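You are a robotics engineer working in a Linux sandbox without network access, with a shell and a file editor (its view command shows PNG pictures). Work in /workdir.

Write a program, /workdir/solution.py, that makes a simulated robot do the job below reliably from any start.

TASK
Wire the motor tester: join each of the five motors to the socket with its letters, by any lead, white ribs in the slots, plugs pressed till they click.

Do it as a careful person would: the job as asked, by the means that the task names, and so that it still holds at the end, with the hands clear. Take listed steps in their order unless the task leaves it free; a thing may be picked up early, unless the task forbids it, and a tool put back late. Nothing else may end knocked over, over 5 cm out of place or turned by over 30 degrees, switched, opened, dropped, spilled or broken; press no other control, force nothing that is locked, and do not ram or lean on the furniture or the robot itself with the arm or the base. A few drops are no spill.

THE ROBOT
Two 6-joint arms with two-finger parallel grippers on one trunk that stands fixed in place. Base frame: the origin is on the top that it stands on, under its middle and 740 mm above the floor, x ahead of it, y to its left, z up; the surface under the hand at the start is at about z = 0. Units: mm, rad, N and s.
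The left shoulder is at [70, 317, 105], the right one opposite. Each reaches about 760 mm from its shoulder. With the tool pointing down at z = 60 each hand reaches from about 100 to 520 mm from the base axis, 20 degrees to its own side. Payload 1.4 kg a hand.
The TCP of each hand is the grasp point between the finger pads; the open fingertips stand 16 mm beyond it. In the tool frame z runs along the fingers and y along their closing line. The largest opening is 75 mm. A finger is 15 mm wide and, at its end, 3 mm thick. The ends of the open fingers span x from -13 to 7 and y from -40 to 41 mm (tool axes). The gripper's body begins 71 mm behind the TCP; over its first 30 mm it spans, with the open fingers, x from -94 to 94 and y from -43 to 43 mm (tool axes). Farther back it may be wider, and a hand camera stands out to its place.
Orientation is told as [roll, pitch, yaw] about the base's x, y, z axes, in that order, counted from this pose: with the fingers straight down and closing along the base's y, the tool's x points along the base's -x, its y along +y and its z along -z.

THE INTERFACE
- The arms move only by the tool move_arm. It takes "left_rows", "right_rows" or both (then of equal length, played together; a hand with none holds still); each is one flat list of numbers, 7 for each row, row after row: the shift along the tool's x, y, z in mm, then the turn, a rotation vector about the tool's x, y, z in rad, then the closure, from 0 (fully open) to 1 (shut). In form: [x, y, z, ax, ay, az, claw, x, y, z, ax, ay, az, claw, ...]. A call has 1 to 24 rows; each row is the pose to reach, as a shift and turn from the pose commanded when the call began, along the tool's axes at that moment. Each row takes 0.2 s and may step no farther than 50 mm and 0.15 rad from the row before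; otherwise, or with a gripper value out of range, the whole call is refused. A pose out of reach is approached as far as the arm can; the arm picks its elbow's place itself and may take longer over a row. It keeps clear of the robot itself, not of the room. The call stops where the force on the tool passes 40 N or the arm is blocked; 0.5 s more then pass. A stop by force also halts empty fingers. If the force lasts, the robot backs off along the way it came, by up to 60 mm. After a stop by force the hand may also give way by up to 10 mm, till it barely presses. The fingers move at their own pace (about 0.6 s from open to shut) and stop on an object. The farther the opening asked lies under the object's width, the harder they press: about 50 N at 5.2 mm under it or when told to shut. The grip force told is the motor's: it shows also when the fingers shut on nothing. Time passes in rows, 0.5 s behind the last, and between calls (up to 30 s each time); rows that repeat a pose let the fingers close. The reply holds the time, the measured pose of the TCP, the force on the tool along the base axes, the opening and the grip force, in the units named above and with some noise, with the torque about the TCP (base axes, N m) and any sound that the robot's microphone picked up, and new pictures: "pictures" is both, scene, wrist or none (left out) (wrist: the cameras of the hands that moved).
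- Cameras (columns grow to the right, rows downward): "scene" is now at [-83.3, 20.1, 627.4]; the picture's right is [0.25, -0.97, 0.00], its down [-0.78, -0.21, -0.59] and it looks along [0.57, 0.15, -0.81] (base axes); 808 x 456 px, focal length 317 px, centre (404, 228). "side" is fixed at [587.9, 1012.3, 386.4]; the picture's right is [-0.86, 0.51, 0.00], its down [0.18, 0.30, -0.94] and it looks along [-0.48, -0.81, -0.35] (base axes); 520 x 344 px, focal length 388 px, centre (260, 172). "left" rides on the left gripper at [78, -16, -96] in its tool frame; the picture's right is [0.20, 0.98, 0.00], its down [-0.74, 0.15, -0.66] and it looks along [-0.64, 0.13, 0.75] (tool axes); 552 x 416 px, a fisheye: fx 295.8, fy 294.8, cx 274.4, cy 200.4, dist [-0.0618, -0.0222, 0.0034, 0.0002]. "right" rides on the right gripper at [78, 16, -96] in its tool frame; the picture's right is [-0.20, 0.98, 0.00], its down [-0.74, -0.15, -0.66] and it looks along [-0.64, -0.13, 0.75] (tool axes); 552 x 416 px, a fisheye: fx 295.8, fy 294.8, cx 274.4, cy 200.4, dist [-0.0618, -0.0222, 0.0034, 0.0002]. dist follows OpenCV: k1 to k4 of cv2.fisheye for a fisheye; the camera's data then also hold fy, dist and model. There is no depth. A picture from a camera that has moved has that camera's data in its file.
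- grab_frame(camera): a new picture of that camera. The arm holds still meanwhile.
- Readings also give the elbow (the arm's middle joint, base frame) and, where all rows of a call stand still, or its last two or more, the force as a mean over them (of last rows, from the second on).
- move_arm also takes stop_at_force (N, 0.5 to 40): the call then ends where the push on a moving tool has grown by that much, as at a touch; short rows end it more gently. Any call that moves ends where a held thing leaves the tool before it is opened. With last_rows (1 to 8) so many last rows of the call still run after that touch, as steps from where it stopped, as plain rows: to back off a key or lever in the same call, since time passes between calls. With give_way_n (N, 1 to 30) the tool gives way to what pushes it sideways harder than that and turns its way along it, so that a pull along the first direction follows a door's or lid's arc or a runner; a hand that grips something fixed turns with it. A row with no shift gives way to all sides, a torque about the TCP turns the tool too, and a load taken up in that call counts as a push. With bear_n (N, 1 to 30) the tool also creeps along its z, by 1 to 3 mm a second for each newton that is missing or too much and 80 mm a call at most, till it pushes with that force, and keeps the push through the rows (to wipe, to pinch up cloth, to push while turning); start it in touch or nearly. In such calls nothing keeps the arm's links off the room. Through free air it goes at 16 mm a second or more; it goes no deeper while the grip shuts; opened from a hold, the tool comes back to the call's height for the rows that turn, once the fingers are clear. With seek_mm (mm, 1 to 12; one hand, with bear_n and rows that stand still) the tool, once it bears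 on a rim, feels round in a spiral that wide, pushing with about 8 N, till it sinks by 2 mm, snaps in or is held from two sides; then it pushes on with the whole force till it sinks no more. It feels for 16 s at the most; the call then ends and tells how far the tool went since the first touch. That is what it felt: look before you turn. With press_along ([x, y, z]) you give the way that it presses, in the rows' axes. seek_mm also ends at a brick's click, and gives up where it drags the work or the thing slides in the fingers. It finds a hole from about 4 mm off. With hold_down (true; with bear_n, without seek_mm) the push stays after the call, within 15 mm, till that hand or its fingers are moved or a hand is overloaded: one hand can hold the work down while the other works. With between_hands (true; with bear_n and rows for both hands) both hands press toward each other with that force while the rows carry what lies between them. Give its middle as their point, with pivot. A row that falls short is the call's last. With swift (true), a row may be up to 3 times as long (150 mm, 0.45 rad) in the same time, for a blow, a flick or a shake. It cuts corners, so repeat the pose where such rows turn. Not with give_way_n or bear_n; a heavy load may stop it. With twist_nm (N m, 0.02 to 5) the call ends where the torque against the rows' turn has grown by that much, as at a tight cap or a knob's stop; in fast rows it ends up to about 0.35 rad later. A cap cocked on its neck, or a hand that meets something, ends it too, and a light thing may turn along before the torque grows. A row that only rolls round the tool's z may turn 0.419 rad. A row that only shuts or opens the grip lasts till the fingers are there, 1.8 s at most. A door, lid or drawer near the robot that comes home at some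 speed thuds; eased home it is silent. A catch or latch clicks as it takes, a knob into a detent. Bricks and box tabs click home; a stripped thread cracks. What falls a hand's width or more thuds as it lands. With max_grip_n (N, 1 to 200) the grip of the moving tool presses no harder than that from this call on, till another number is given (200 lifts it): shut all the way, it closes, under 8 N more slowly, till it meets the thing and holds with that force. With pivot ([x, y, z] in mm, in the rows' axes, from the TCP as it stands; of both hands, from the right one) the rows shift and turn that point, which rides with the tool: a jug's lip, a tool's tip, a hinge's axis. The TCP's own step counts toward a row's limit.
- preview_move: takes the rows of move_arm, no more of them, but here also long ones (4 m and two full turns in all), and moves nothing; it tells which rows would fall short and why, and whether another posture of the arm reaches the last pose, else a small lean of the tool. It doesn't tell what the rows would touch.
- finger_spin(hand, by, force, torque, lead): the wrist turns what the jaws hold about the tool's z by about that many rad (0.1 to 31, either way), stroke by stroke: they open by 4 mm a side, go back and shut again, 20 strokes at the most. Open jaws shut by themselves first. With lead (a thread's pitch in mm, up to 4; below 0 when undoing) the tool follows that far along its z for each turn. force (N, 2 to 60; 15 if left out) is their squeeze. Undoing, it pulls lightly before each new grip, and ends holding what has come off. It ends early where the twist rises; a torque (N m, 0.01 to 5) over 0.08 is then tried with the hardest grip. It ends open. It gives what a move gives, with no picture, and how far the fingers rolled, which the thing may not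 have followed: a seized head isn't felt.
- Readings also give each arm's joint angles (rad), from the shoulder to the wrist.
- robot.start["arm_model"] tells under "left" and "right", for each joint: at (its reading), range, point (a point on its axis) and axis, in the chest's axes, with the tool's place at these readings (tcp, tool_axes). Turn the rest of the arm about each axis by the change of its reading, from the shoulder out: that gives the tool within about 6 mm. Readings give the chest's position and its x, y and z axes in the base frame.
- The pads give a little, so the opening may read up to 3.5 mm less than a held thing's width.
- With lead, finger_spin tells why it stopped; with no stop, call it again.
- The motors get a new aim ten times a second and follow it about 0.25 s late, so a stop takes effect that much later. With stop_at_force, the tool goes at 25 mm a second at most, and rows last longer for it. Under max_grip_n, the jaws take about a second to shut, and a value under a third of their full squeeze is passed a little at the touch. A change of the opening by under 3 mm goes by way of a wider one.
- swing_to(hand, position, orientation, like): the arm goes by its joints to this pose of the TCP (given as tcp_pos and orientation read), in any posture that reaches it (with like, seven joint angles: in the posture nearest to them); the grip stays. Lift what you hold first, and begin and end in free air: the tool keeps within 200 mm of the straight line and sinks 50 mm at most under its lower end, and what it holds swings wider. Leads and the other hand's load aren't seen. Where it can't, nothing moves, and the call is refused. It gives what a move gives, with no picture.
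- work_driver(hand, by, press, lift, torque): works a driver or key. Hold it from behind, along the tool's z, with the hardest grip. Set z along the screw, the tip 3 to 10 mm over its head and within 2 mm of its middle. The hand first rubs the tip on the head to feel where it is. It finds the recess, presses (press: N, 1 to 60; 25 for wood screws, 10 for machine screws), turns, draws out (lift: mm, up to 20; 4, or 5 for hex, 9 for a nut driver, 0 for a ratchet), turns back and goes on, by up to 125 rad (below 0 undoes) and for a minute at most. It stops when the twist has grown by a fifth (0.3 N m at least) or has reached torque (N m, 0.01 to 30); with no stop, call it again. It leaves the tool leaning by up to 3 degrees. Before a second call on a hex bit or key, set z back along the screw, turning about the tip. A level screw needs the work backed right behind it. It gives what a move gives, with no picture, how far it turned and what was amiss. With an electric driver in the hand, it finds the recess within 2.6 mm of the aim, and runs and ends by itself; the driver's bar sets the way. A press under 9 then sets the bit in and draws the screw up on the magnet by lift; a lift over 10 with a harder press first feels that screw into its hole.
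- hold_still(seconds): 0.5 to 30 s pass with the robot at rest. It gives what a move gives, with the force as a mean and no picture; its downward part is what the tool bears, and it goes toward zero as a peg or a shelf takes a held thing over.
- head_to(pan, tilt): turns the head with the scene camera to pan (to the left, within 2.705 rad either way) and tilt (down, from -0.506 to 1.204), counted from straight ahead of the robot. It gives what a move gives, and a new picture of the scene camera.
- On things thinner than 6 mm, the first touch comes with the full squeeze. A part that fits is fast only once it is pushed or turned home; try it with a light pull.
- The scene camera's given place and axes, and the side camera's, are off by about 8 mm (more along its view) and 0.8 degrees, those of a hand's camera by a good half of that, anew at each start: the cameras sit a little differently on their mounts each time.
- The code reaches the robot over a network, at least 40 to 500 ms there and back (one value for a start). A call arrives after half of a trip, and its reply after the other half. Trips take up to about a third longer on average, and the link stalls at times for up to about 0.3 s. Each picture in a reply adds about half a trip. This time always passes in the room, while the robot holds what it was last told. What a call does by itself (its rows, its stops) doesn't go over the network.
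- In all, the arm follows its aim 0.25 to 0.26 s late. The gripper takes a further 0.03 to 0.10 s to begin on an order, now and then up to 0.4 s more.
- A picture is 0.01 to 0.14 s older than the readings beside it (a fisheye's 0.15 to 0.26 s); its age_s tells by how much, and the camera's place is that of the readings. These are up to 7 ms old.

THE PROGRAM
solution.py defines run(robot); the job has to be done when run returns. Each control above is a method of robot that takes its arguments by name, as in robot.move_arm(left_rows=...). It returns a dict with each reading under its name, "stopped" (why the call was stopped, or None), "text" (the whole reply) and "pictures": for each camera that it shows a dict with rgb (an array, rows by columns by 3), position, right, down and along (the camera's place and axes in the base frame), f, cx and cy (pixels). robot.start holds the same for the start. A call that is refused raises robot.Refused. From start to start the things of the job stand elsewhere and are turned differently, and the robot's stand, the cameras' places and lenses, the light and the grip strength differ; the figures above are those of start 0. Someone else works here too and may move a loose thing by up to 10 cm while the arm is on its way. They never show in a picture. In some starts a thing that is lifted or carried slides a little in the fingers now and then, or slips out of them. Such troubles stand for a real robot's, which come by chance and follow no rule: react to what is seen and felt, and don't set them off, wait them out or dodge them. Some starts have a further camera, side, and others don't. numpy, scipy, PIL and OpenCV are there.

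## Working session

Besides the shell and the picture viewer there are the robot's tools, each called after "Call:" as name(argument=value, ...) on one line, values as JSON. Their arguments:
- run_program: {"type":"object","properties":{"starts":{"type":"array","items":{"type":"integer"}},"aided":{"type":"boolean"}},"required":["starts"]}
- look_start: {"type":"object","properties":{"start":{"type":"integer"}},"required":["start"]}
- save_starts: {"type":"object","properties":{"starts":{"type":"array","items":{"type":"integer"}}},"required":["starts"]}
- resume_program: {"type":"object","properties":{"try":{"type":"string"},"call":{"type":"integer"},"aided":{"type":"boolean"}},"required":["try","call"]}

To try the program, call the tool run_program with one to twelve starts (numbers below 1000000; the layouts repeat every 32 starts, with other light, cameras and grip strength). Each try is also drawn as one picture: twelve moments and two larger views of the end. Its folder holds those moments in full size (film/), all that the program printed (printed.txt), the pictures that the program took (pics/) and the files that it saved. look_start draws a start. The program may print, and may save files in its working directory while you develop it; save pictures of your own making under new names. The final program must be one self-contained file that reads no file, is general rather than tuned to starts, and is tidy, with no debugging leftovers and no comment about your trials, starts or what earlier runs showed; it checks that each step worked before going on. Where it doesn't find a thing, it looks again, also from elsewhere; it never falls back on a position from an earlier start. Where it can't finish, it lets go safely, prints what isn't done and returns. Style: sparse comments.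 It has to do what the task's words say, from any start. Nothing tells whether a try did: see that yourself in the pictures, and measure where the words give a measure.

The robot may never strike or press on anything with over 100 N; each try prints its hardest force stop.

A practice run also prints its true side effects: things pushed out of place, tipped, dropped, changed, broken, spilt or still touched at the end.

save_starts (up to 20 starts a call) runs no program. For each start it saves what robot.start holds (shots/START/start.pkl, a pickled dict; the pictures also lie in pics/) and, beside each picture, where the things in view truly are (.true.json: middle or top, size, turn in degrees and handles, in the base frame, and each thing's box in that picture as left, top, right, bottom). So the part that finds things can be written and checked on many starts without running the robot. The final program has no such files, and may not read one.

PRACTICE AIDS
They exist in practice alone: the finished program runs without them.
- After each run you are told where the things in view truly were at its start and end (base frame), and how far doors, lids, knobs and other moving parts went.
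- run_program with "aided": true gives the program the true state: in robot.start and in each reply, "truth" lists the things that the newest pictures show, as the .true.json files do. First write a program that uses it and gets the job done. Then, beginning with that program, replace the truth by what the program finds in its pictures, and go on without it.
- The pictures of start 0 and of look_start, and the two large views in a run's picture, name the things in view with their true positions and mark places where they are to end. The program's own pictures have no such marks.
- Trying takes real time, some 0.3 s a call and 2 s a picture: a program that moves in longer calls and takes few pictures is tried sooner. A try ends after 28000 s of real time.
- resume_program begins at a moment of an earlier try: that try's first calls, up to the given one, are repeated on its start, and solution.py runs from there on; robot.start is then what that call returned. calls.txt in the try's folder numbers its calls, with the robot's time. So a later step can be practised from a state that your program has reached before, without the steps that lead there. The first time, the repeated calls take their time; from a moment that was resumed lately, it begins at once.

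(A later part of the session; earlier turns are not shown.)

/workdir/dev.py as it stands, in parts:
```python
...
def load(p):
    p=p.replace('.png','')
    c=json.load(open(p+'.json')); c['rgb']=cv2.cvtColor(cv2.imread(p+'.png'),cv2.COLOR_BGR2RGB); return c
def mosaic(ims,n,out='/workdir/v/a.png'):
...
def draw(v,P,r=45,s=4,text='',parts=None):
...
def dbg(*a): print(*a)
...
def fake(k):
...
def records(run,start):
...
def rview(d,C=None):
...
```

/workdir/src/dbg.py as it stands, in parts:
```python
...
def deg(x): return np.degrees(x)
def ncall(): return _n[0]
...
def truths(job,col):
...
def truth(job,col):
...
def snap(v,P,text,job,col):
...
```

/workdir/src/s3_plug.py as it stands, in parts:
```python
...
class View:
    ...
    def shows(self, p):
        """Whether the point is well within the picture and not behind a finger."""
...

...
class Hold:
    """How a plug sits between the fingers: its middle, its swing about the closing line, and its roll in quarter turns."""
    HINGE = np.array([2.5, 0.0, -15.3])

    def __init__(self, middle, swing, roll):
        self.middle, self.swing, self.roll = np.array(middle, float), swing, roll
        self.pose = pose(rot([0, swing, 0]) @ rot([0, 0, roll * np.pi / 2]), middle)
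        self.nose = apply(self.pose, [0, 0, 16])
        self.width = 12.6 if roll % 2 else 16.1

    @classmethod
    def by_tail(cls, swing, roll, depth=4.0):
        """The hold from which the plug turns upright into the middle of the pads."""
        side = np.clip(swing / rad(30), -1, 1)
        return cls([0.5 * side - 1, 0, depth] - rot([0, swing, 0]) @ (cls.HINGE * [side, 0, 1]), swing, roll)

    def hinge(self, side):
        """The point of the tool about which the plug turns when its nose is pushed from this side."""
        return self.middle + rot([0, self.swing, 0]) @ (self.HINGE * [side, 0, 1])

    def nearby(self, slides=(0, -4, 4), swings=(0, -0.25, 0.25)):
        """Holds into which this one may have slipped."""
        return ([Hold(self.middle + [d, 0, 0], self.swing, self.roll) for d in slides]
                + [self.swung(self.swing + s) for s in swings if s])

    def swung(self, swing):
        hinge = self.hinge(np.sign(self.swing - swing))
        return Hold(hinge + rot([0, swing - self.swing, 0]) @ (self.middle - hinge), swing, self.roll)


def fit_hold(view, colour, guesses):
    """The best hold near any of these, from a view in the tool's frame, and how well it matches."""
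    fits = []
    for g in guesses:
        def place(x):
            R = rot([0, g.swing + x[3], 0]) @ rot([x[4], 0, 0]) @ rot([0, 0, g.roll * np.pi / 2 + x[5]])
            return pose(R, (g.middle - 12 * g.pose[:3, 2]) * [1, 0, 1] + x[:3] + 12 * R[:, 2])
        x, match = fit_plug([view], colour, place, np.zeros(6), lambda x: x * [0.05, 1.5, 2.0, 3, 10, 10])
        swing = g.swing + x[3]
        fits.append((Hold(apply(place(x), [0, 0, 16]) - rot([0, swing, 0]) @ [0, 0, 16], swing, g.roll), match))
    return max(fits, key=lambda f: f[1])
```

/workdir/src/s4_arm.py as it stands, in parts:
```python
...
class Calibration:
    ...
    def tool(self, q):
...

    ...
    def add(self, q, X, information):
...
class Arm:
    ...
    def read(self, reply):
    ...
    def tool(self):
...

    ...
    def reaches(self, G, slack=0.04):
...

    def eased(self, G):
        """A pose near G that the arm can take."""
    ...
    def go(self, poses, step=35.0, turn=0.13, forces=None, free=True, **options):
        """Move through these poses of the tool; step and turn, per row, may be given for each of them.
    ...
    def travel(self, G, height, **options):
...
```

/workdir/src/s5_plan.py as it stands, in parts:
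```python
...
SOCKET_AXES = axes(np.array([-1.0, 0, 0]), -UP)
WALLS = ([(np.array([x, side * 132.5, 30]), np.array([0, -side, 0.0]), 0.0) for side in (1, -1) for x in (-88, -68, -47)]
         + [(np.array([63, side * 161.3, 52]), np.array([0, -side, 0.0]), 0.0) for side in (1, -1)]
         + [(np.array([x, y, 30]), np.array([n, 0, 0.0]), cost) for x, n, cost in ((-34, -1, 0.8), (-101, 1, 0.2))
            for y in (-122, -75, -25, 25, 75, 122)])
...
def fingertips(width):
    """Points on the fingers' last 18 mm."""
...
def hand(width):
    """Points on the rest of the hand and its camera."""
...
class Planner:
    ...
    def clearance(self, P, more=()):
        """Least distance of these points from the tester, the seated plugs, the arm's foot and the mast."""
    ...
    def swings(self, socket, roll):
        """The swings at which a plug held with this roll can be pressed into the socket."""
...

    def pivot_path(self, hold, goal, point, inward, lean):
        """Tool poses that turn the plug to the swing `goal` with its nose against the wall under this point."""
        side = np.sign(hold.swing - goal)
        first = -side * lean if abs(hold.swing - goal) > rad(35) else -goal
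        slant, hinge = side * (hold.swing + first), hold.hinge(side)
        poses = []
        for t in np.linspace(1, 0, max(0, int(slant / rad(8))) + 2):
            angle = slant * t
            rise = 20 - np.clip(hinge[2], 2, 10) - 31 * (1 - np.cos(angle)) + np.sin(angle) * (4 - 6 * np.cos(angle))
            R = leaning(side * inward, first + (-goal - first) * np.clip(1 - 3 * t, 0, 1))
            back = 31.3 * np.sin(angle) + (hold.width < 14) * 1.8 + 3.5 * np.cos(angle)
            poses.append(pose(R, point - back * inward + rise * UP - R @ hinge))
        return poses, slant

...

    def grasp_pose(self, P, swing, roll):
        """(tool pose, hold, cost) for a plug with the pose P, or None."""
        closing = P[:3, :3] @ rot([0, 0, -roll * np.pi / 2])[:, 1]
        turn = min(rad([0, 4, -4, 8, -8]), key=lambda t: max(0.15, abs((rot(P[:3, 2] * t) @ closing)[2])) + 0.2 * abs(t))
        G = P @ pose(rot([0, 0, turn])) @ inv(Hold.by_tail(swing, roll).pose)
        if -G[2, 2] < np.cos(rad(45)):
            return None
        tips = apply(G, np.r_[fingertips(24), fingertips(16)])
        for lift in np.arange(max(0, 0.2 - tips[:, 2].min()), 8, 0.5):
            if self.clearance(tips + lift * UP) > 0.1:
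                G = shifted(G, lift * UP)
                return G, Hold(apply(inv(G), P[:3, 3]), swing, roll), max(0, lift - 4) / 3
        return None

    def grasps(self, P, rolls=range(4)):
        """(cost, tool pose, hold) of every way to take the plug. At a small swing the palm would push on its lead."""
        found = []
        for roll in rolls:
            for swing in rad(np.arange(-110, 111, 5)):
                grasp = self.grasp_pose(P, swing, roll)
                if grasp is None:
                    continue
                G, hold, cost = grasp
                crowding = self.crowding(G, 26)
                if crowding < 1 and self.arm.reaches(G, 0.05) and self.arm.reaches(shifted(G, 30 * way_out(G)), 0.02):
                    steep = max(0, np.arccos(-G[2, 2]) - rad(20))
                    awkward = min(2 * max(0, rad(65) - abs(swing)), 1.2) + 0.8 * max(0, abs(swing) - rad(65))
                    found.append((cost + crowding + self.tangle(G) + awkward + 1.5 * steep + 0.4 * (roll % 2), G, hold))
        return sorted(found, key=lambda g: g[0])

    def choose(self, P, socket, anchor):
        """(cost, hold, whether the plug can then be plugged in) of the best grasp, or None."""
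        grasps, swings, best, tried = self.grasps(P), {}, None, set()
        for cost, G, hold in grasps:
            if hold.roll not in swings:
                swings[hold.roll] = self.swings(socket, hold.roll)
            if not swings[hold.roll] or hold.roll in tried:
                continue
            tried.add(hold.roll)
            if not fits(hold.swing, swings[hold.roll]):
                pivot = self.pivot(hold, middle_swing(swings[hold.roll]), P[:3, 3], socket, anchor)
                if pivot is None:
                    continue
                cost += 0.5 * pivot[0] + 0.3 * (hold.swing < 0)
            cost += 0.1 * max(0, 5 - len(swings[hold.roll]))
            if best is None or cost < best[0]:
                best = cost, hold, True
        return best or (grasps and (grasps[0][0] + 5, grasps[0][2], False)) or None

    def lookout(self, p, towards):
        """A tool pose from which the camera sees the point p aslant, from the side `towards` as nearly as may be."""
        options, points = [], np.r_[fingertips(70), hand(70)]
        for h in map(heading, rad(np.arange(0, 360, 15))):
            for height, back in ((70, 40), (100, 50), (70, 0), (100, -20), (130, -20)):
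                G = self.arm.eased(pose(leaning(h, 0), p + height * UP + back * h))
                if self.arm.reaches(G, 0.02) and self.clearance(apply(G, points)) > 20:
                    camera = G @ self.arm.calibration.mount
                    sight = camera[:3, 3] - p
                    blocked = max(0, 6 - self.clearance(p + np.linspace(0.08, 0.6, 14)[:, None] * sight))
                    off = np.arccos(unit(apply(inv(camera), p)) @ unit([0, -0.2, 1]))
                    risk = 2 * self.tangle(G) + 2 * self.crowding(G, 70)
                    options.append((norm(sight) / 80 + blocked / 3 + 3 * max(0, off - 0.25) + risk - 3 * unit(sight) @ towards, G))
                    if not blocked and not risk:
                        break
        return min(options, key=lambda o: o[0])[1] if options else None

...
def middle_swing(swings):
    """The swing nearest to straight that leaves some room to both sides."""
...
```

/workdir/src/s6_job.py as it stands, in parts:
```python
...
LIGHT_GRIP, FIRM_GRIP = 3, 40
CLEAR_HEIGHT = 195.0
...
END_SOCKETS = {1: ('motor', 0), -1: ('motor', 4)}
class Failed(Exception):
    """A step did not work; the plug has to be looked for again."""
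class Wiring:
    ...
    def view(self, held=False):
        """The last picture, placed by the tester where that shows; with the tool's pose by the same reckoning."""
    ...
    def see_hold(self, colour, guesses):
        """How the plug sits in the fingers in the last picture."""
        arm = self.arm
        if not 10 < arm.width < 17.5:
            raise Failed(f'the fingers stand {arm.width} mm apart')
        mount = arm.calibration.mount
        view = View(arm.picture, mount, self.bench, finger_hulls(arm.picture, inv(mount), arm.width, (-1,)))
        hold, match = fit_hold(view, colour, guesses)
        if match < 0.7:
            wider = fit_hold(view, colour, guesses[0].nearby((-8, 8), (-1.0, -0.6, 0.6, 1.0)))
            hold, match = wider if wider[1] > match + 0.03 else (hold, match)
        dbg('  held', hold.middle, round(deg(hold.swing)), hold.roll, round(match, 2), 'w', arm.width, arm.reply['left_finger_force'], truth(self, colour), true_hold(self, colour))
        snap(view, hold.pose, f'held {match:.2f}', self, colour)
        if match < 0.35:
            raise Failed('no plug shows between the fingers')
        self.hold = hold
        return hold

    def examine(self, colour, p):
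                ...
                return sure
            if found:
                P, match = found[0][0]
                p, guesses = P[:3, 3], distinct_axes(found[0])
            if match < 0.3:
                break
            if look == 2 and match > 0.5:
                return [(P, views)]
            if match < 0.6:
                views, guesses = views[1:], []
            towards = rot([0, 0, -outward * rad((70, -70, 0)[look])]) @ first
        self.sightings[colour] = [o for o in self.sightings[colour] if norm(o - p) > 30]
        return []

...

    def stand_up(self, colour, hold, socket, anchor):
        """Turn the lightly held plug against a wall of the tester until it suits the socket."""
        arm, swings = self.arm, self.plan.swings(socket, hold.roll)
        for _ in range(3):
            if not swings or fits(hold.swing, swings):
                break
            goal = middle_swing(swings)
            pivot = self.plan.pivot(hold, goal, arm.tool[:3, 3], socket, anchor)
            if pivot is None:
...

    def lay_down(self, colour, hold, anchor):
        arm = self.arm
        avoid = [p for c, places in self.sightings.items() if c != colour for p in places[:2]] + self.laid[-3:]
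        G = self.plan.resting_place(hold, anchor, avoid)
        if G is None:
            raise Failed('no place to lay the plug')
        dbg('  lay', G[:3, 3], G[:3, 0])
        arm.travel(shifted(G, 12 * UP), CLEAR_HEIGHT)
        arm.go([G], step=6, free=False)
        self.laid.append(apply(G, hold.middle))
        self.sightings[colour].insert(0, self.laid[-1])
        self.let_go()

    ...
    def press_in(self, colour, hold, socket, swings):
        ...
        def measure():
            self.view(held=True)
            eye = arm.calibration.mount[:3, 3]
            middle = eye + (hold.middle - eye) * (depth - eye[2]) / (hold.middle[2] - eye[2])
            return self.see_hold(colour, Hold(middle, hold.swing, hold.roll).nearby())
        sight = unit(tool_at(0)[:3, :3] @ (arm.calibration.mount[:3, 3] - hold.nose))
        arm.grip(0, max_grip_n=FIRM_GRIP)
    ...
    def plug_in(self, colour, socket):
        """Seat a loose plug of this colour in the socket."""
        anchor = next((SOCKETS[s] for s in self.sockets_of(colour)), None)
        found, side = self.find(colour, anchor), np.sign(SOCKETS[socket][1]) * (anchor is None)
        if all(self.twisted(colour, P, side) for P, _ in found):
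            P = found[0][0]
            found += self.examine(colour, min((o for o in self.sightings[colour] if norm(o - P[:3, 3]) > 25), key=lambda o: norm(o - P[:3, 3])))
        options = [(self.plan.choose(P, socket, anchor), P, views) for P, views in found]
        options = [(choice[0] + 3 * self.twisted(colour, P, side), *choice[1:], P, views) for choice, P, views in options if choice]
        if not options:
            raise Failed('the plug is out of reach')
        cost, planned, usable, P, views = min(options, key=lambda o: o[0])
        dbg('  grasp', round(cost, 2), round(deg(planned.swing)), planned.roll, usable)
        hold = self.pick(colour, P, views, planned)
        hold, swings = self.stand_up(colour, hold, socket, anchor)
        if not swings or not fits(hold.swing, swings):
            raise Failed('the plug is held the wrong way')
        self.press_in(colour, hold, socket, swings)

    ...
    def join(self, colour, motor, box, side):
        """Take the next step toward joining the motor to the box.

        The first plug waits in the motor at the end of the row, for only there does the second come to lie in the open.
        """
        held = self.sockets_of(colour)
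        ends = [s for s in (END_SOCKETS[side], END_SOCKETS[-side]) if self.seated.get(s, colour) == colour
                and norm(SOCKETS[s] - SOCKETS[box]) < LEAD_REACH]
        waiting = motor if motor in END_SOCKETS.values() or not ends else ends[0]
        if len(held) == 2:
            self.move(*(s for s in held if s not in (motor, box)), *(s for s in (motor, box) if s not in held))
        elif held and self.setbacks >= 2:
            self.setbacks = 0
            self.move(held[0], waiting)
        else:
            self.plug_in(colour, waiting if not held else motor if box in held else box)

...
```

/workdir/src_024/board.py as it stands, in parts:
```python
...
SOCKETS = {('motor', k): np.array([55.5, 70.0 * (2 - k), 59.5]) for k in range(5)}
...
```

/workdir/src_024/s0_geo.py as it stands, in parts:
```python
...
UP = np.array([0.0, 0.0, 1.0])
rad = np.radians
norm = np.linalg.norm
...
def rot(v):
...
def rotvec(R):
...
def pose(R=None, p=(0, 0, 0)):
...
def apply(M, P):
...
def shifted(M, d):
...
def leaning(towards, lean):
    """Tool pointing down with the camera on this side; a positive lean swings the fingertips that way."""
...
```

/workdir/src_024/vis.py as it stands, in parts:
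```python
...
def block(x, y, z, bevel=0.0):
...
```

```bash
cd /workdir && cat t10.py | head -40; cat > t22.py <<'E'
from dev import *
seen=set()
for k in range(32):
    arm,plan,B=fake(k); O=tuple((np.round((B[:2,3]-[297,270])/50)*50+[297,270]).astype(int))
    if O in seen: continue
    seen.add(O); out=[]
    for side in (1,-1):
        n=np.array([0,-side,0.]); ok=[]
        for lean in range(-40,41,2):
            R=leaning(n,rad(lean)); G=pose(R,np.array([63,side*161.3,43])-R@[6.5,0,16])
            if arm.reaches(G,0.02): ok.append(lean)
        out.append((min(ok),max(ok)))
    sw={s:(lambda w:(int(round(deg(min(w)))),int(round(deg(max(w))))) if w else None)(plan.swings(s,0)) for s in SOCKETS}
    print(k,O,out,'motor',[sw['motor',i] for i in range(5)],'box',[sw['box',i] for i in range(5)])
    for r in (1,3,2):
        sw={s:(lambda w:(int(round(deg(min(w)))),int(round(deg(max(w))))) if w else None)(plan.swings(s,r)) for s in SOCKETS}
        print('     r',r,'motor',[sw['motor',i] for i in (0,4)],'box',[sw['box',i] for i in range(5)])
E
python3 t22.py
```

```text
from dev import *
for k in [int(a) for a in sys.argv[1:]]:
    arm,pl,B=fake(k); t=time.time(); o=[]
    TP=true_plugs(k,B)
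    for (c,cen),P in sorted(TP.items(),key=lambda a:a[0]):
        if any(c2==c and Q[0,3]>P[0,3]+5 for (c2,_),Q in TP.items()): continue
        s=('motor',0) if P[1,3]>0 else ('motor',4)
        r=pl.choose(P,s,None)
        pv=r and r[2] and pl.pivot(r[1],0,P[:3,3],s,None)
        o.append(f"{c[:2]}:{r and (round(float(r[0]),1),round(deg(r[1].swing)),r[1].roll,r[2])} w{pv and pv[1][0][:2].round()}")
    print(k,B[:2,3].round(),' '.join(o),round(time.time()-t)); o=[]
    for side,box in ((1,1),(-1,4)):
        pl.seated.clear(); pl.seated[END_SOCKETS[side]]='red'
        for tilt,roll in ((45,0),(45,35),(60,20),(25,30)):
            P=pose(axes(UP,[-np.sin(rad(tilt)),0,-np.cos(rad(tilt))])@rot([0,0,side*rad(roll)]),[45,192*side,20]); P=shifted(P,-UP*height_over_support(P))
            r=pl.choose(P,('box',box),SOCKETS[END_SOCKETS[side]])
            pv=r and r[2] and pl.pivot(r[1],0,P[:3,3],('box',box),None)
            o.append(f"{r and (round(float(r[0]),1),round(deg(r[1].swing)),r[1].roll,int(r[2]))} w{pv and pv[1][0][:2].round()}")
        lk=pl.lookout(P[:3,3],unit([-1,.3*side,0])); o.append(f'lk{(lk@arm.calibration.mount)[:3,3].round()} rib{P[:3,0]}\n     ')
    print('     ',' '.join(o),round(time.time()-t))
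0 (np.int64(297), np.int64(270)) [(-40, 34), (-40, 24)] motor [(-4, 24), (-8, 24), (-8, 24), (-4, 24), (-4, 24)] box [(-20, 24), (-20, 12), (-20, 16), (-20, 24), (-20, 24)]
     r 1 motor [(-20, 24), (-24, 4)] box [(-24, 24), (-24, 24), (-24, 24), (-24, 16), (-24, 0)]
     r 3 motor [(-24, 16), (-12, 24)] box [(-24, 16), (-24, 24), (-24, 24), (-24, 24), (-24, 24)]
     r 2 motor [None, None] box [None, None, None, None, None]
2 (np.int64(297), np.int64(170)) [(-40, 40), (-40, 4)] motor [(-8, 24), (-8, 24), (-4, 24), (-4, 24), (4, 24)] box [(-24, 16), (-24, 24), (-24, 24), (-20, 24), (-20, 24)]
     r 1 motor [(-24, 24), None] box [(-24, 24), (-24, 12), (-24, -4), (-24, -24), None]
     r 3 motor [(-24, 24), (4, 24)] box [(-24, 24), (-24, 24), (-24, 24), (-20, 24), (-16, 24)]
     r 2 motor [None, None] box [None, None, None, (-24, -20), (-24, -12)]
3 (np.int64(247), np.int64(270)) [(-40, 38), (-40, 30)] motor [(-12, 24), (-12, 24), (-12, 24), (-12, 24), (-12, 24)] box [(-24, 4), (-24, -12), (-24, -8), (-24, 16), (-24, 24)]
     r 1 motor [(-20, 24), (-24, 0)] box [(-24, 24), (-24, 24), (-24, 24), (-24, 12), (-24, -4)]
     r 3 motor [(-24, 8), (-16, 24)] box [(-24, 4), (-24, 20), (-24, 24), (-24, 24), (-24, 24)]
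     r 2 motor [None, None] box [None, None, None, None, (-24, -12)]
5 (np.int64(247), np.int64(320)) [(-40, 28), (-40, 40)] motor [(-8, 24), (-12, 24), (-12, 24), (-12, 24), (-12, 24)] box [(-24, 24), (-24, 4), (-24, -8), (-24, -8), (-24, 20)]
     r 1 motor [(-16, 24), (-24, 12)] box [(-24, 24), (-24, 24), (-24, 24), (-24, 24), (-24, 12)]
     r 3 motor [(-24, -4), (-24, 24)] box [(-24, -8), (-24, 8), (-24, 20), (-24, 24), (-24, 24)]
     r 2 motor [None, None] box [(-24, -12), None, None, None, None]
6 (np.int64(297), np.int64(320)) [(-40, 24), (-40, 34)] motor [(-4, 24), (-8, 24), (-8, 24), (-8, 24), (-8, 24)] box [(-24, 24), (-24, 20), (-24, 8), (-24, 12), (-24, 24)]
     r 1 motor [(-12, 24), (-24, 16)] box [(-24, 24), (-24, 24), (-24, 24), (-24, 24), (-24, 16)]
     r 3 motor [(-24, 4), (-20, 24)] box [(-24, 0), (-24, 16), (-24, 24), (-24, 24), (-24, 24)]
     r 2 motor [None, None] box [None, None, None, None, None]
10 (np.int64(297), np.int64(220)) [(-40, 40), (-40, 12)] motor [(-4, 24), (-4, 24), (-4, 24), (-4, 24), (0, 24)] box [(-20, 16), (-20, 24), (-20, 24), (-20, 24), (-20, 24)]
     r 1 motor [(-24, 24), (-24, -16)] box [(-24, 24), (-24, 24), (-24, 12), (-24, 0), (-24, -20)]
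     r 3 motor [(-24, 24), (0, 24)] box [(-24, 24), (-24, 24), (-24, 24), (-24, 24), (-20, 24)]
     r 2 motor [None, None] box [None, None, None, None, None]
14 (np.int64(247), np.int64(220)) [(-40, 40), (-40, 20)] motor [(-12, 24), (-12, 24), (-12, 24), (-12, 24), (-8, 24)] box [(-24, -12), (-24, -4), (-24, 24), (-24, 24), (-24, 24)]
     r 1 motor [(-24, 24), (-24, -24)] box [(-24, 24), (-24, 20), (-24, 8), (-24, -8), None]
     r 3 motor [(-24, 24), (-8, 24)] box [(-24, 24), (-24, 24), (-24, 24), (-24, 24), (-24, 24)]
     r 2 motor [None, None] box [None, None, None, (-24, -12), (-24, -4)]
```

```bash
cd /workdir && cat > t23.py <<'E'
from dev import *
ims=[]
for s,n in ((0,None),(9,None),(5,None),(14,None)):
    R=records('025',s)
    for d in R:
        if d['text'].startswith('plug') and abs(d['C'][1,3])>170 and len(d['seated'])>0:
            v=rview(d); side=np.sign(d['C'][1,3]); p=np.array([63,side*161,30.])
            if not v.shows(p): continue
            P=pose(None,p); parts=[block((-21,22),(-44,0) if side>0 else (0,44),(-24,22))]
            ims.append(draw(v,P,r=80,s=3,parts=parts)); break
mosaic([ (255*(i/255.)**.6).astype(np.uint8) for i in ims],2)
E
python3 t23.py
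```

```text
(no output)
```

View /workdir/v/a.png

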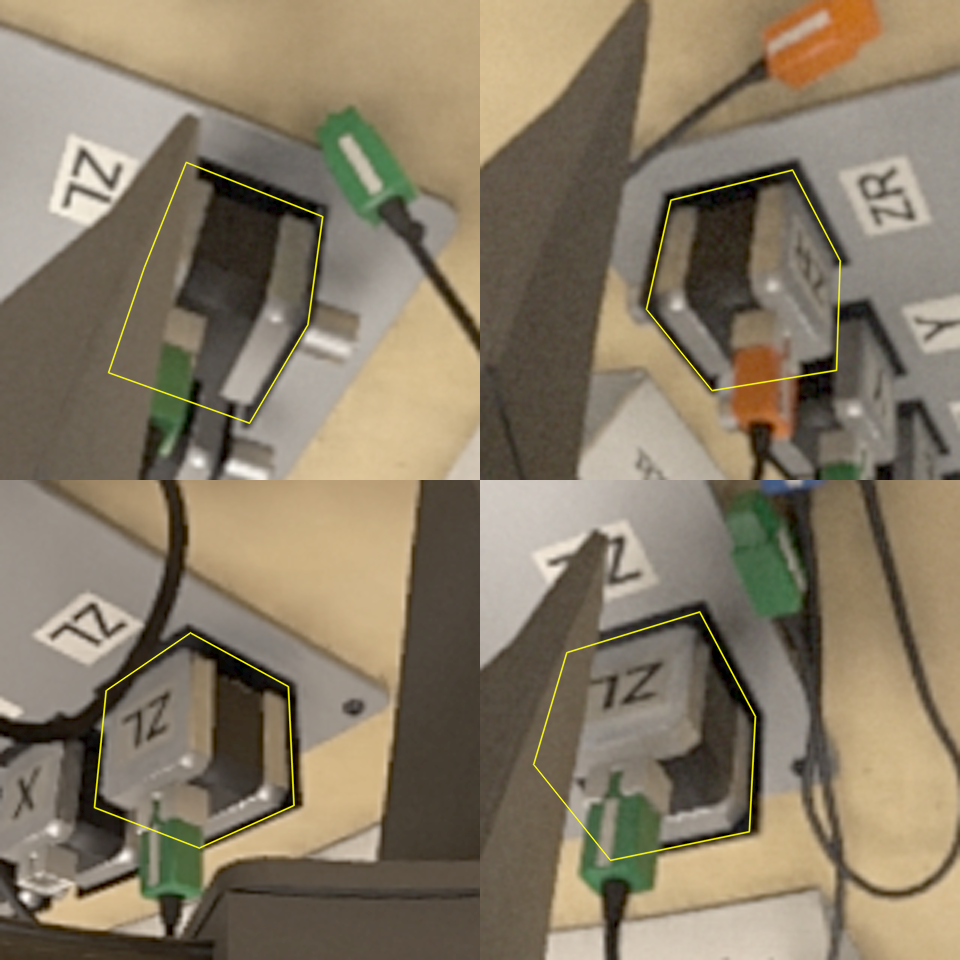

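```bash
cd /workdir && cp -r src src_025
python3 - <<'E'
import re
p='src/s5_plan.py'; s=open(p).read()
a=s.index('WALLS = ('); b=s.index('LEAD_REACH')
s=s[:a]+"""WALLS = {side: (np.array([63, side * 161.3, 46]), np.array([0, -side, 0.0])) for side in (1, -1)}
FINGERTIP = np.array([6.5, 0, 16])
"""+s[b:]
a=s.index('    def pivot_path('); b=s.index('    def grasp_pose(')
s=s[:a]+'''    def pivot(self, hold, goal, side):
        """Tool poses that press the plug's nose on the end motor's side until the fingertips touch that too.

        The tool's last lean sets how far the plug turns. Gives the poses and the hold to expect, or None.
        """
        point, inward = WALLS[side]

        def touching(lean):
            R = leaning(inward, lean)
            return pose(R, point - R @ FINGERTIP)

        def needed_lean(swing):
            x, _, z = hold.swung(swing).tip - FINGERTIP
            return np.arctan2(-x, z)
        goal = next((s for s in goal + rad(np.arange(0, 40, 2)) if self.arm.reaches(touching(needed_lean(s)), 0.05)), None)
        if goal is None or needed_lean(goal) < rad(-6):
            return None
        last = needed_lean(goal)
        first = np.clip(rad(57) - hold.swing, rad(-28), last)
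        contact, poses = apply(touching(last), hold.swung(goal).tip), []
        for t in np.linspace(0, 1, max(0, int((hold.swing - goal) / rad(9))) + 2):
            R = leaning(inward, first + (last - first) * t)
            tip = hold.swung(hold.swing + (goal - hold.swing) * t).tip
            poses.append(pose(R, contact + (5 * np.sin(np.pi * t) + 3 * t - 3) * UP - R @ tip))
        return poses, hold.swung(goal)

'''+s[b:]
s=s.replace("rad(np.arange(-110, 111, 5))","rad(np.arange(-110, 101, 5))")
a=s.index('    def choose('); b=s.index('    def lookout(')
s=s[:a]+'''    def choose(self, P, socket):
        """(cost, hold, whether the plug can then be plugged in) of the best grasp, or None."""
        grasps = self.grasps(P)
        swings = {roll: self.swings(socket, roll) for roll in {hold.roll for _, _, hold in grasps}}
        usable = [(cost + 0.1 * max(0, 5 - len(swings[hold.roll])), hold, True) for cost, _, hold in grasps
                  if swings[hold.roll] and hold.swing > min(swings[hold.roll])]
        return min(usable or [(cost + 5, hold, False) for cost, _, hold in grasps], key=lambda g: g[0], default=None)

'''+s[b:]
open(p,'w').write(s)

p='src/s3_plug.py'; s=open(p).read()
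s=s.replace("""        self.width = 12.6 if roll % 2 else 16.1
""","""        self.tip = self.middle + rot([0, swing, 0]) @ [(5.7, 6.9, 4.1, 6.9)[roll], 0, 16]
        self.width = 12.6 if roll % 2 else 16.1
""")
a=s.index('    def hinge('); b=s.index('def fit_hold(')
s=s[:a]+'''    def nearby(self, slides=(0, -4, 4), swings=(0,)):
        """Holds into which this one may have slipped."""
        return [Hold(self.swung(self.swing + s).middle + [d, 0, 0], self.swing + s, self.roll) for d in slides for s in swings]

    def swung(self, swing):
        """The hold after a push on the nose: the plug turns about its tail, and slides a little."""
        turn = swing - self.swing
        hinge = self.middle + rot([0, self.swing, 0]) @ self.HINGE
        return Hold(hinge + rot([0, turn, 0]) @ (self.middle - hinge) + min(turn, 0) * self.SLIDE, swing, self.roll)


'''+s[b:]
s=s.replace("    HINGE = np.array([2.5, 0.0, -15.3])\n","    HINGE = np.array([2.5, 0.0, -15.3])\n    SLIDE = np.array([2.0, 0.0, -2.0])\n")
s=s.replace('''    """The best hold near any of these, from a view in the tool's frame, and how well it matches."""
    fits = []
    for g in guesses:
''','''    """The best hold near any of these, from a view in the tool's frame, and how well it matches.

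    A plug that lies across the line of sight hardly shows its swing, so there the guess counts for more.
    """
    fits = []
    for g in guesses:
        stiffness = [0.05, 1.5, 2.0, 80 if g.swing > rad(35) else 8, 10, 10]

''')
s=s.replace("lambda x: x * [0.05, 1.5, 2.0, 3, 10, 10])","lambda x: x * stiffness)")
open(p,'w').write(s)

p='src/s6_job.py'; s=open(p).read()
a=s.index('    def stand_up('); b=s.index('    def lay_down(')
s=s[:a]+'''    def stand_up(self, colour, hold, swings, side):
        """Turn the lightly held plug against the end motor on this side until it has one of these swings."""
        arm, inward, goal = self.arm, WALLS[side][1], middle_swing(swings)
        for attempt in range(3):
            pivot = None if fits(hold.swing, swings) or hold.swing < goal else self.plan.pivot(hold, goal, side)
            if pivot is None:
                break
            poses, expected = pivot
            start, grip = shifted(poses[0], -10 * inward + 3 * UP), arm.reply['left_finger_force']
            dbg('  pivot', 0, start[:3, 3], inward, 'goal', round(deg(goal)), deg(np.array(swings))[[0, -1]], 'expect', expected.middle, round(deg(expected.swing)))
            arm.travel(start, 0 if attempt else CLEAR_HEIGHT)
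            pushes = np.linspace(0.6 + 0.17 * grip, 1.5 + 0.25 * grip, len(poses))
            arm.go([shifted(poses[0], -3 * inward)] + poses, step=5, turn=0.09, forces=np.outer([0, *pushes], inward), rest=1)
            for push in pushes[-1] * np.array([1.5, 2.1]):
                if (poses[-1] - arm.tool)[:3, 3] @ inward > 1.5:
                    dbg('  push', push, (arm.tool - poses[-1])[:3, 3], truth(self, colour))
                    arm.go(poses[-1:], step=5, forces=[push * inward], rest=1)
            dbg('  wall', 0, (arm.tool - poses[-1])[:3, 3], deg(rotvec(poses[-1][:3, :3].T @ arm.tool[:3, :3])), truth(self, colour))
            away = shifted(poses[-1], -8 * inward)
            arm.go([away, arm.eased(shifted(away, 30 * UP))], step=[10, 20], look=True)
            hold = self.see_hold(colour, expected.nearby((0, -4, 3), (0, 0.15, -0.15)))
        return hold

'''+s[b:]
s=s.replace("""        hold, swings = self.stand_up(colour, hold, socket, anchor)
        if not swings or not fits(hold.swing, swings):""","""        swings = self.plan.swings(socket, hold.roll)
        if swings:
            hold = self.stand_up(colour, hold, swings, np.sign((SOCKETS[socket] if anchor is None else anchor)[1]) or 1)
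        if not swings or not fits(hold.swing, swings):""")
s=s.replace("self.plan.choose(P, socket, anchor)","self.plan.choose(P, socket)")
s=s.replace("""        if match < 0.7:
            wider = fit_hold(view, colour, guesses[0].nearby((-8, 8), (-1.0, -0.6, 0.6, 1.0)))
            hold, match = wider if wider[1] > match + 0.03 else (hold, match)
""","""        if match < 0.6:
            wider = fit_hold(view, colour, guesses[0].nearby((0, -7, 7), (0, -0.4, 0.4, 0.8)))
            hold, match = wider if wider[1] > match + 0.1 else (hold, match)
""")
s=s.replace("if match < 0.35:\n            raise Failed('no plug shows","if match < 0.2:\n            raise Failed('no plug shows")
s=s.replace("return self.see_hold(colour, Hold(middle, hold.swing, hold.roll).nearby())\n        sight","return self.see_hold(colour, Hold(middle, hold.swing, hold.roll).nearby((0,), (0, -0.2, 0.2)) + hold.nearby((-4, 4)))\n        sight")
open(p,'w').write(s)
E
cat > x_land.py <<'E'
def run(robot):
    job = Wiring(robot); arm=job.arm
    try:
        key=int(abs(robot.start['left_tcp_pos'][0]*10+robot.start['right_tcp_pos'][1]*10))
        global LIGHT_GRIP
        LIGHT_GRIP=[3,7,12][key%3]; colour=['green','orange','blue','yellow'][key//3%4]
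        side=1 if colour in('green','blue','red') else -1; socket=END_SOCKETS[side]
        dbg('==',colour,LIGHT_GRIP,[],'t',arm.reply['clock'],'call',ncall()); print(colour,LIGHT_GRIP)
        def press_in(colour,hold,socket,swings):
            arm.grip(0,max_grip_n=FIRM_GRIP); rim=SOCKETS[socket]
            R = SOCKET_AXES @ Hold(hold.middle, np.clip(hold.swing, min(swings), max(swings)), hold.roll).pose[:3, :3].T
            G=pose(R,rim+3*UP-R@hold.nose)
            for k,(dx,dy,z) in enumerate([(0,0,120),(0,45,150),(-45,60,150),(35,50,150),(-120,80,130)]):
                via=arm.eased(shifted(G,[dx,dy*side,z-G[2,3]+15])); top=arm.eased(shifted(via,(310-via[2,3])*UP))
                arm.go([arm.eased(shifted(arm.tool,(200-arm.tool[2,3])*UP)),top],step=45,turn=.14,rest=3)
                arm.go([via,shifted(G,[0,0,16]),G],step=[25,20,10],look=True)
                v=job.view(held=True); T=truths(job,colour); 
                snap(v,pose(None,max(T,key=lambda t:norm(t[0]-rim-16*UP))[0]),f'land{k}',job,colour)
                if len(T)<2: arm.reply=dict(arm.reply,truth=robot.grab_frame(camera='scene')['truth'])
                dbg('  land',k,truth(job,colour),arm.reply['clock'])
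        job.press_in=press_in
        job.plug_in(colour,socket)
    except TimeUp: pass
    except Exception: import traceback; dbg(traceback.format_exc()); print('CRASH')
E
./b.sh < x_land.py; cat > t24.py <<'E'
from dev import *
import collections
for k in range(32):
    s=pickle.load(open(f'shots/{k}/start.pkl','rb')) if glob.glob(f'shots/{k}/start.pkl') else None
    key=int(abs(s['left_tcp_pos'][0]*10+s['right_tcp_pos'][1]*10)); print(k,[3,7,12][key%3],['green','orange','blue','yellow'][key//3%4],end=' | ')
arm,plan,B=fake(2)
for side in (1,-1):
  for sw,goal in ((65,2),(90,2),(65,-16)):
    h=Hold.by_tail(rad(sw),0); r=plan.pivot(h,rad(goal),side)
    print('\n',side,sw,goal,r and (r[1].middle,deg(r[1].swing),[(G[:3,3].round().tolist(),round(deg(np.arcsin(G[1,2]))),arm.reaches(G,.02),round(plan.clearance(apply(G,np.r_[hand(16),fingertips(16)])))) for G in r[0][::2]]))
E
python3 t24.py
```

```text
0 12 green | 1 3 blue | 2 7 blue | 3 3 yellow | 4 3 green | 5 7 yellow | 6 7 yellow | 7 12 green | 8 12 orange | 9 12 blue | 10 3 orange | 11 3 blue | 12 3 blue | 13 3 orange | 14 7 yellow | 15 12 green | 16 12 green | 17 3 green | 18 12 orange | 19 3 orange | 20 3 blue | 21 3 blue | 22 7 green | 23 12 orange | 24 3 orange | 25 12 orange | 26 12 orange | 27 12 yellow | 28 3 yellow | 29 12 orange | 30 7 yellow | 31 12 orange | 
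 1 65 2 (array([-4.7,  0. , 21.6]), np.float64(2.0), [([63.0, 188.0, 39.0], 8, np.True_, 17), ([63.0, 185.0, 49.0], 3, np.True_, 16), ([63.0, 181.0, 56.0], -2, np.True_, 12), ([63.0, 176.0, 60.0], -8, np.True_, 6), ([63.0, 171.0, 60.0], -13, np.True_, -1)])

 1 90 2 (array([-5.5,  0. , 22.4]), np.float64(2.0), [([63.0, 188.0, 35.0], 28, np.True_, 10), ([63.0, 186.0, 44.0], 19, np.True_, 14), ([63.0, 183.0, 51.0], 11, np.True_, 14), ([63.0, 179.0, 56.0], 2, np.True_, 11), ([63.0, 175.0, 59.0], -6, np.True_, 5), ([63.0, 172.0, 60.0], -15, np.True_, -1)])

 1 65 -16 (array([-9.9,  0. , 20.8]), np.float64(-16.0), [([63.0, 188.0, 35.0], 8, np.True_, 12), ([63.0, 186.0, 42.0], -1, np.True_, 17), ([63.0, 184.0, 49.0], -9, np.True_, 13), ([63.0, 181.0, 53.0], -18, np.True_, 8), ([63.0, 179.0, 55.0], -27, np.True_, 4), ([63.0, 176.0, 55.0], -35, np.True_, -1)])

 -1 65 2 (array([-2.8,  0. , 21.5]), np.float64(8.0), [([63.0, -188.0, 41.0], -8, np.True_, 18), ([63.0, -184.0, 52.0], -5, np.True_, 15), ([63.0, -179.0, 59.0], -1, np.True_, 10), ([63.0, -172.0, 62.0], 2, np.True_, 3)])

 -1 90 2 (array([-3.1,  0. , 22.3]), np.float64(10.0), [([63.0, -188.0, 37.0], -28, np.True_, 11), ([63.0, -185.0, 47.0], -21, np.True_, 13), ([63.0, -181.0, 55.0], -14, np.True_, 13), ([63.0, -176.0, 59.0], -7, np.True_, 9), ([63.0, -171.0, 61.0], 0, np.True_, 3)])

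 -1 65 -16 (array([-2.8,  0. , 21.5]), np.float64(8.000000000000002), [([63.0, -188.0, 41.0], -8, np.True_, 18), ([63.0, -184.0, 52.0], -5, np.True_, 15), ([63.0, -179.0, 59.0], -1, np.True_, 10), ([63.0, -172.0, 62.0], 2, np.True_, 3)])
```

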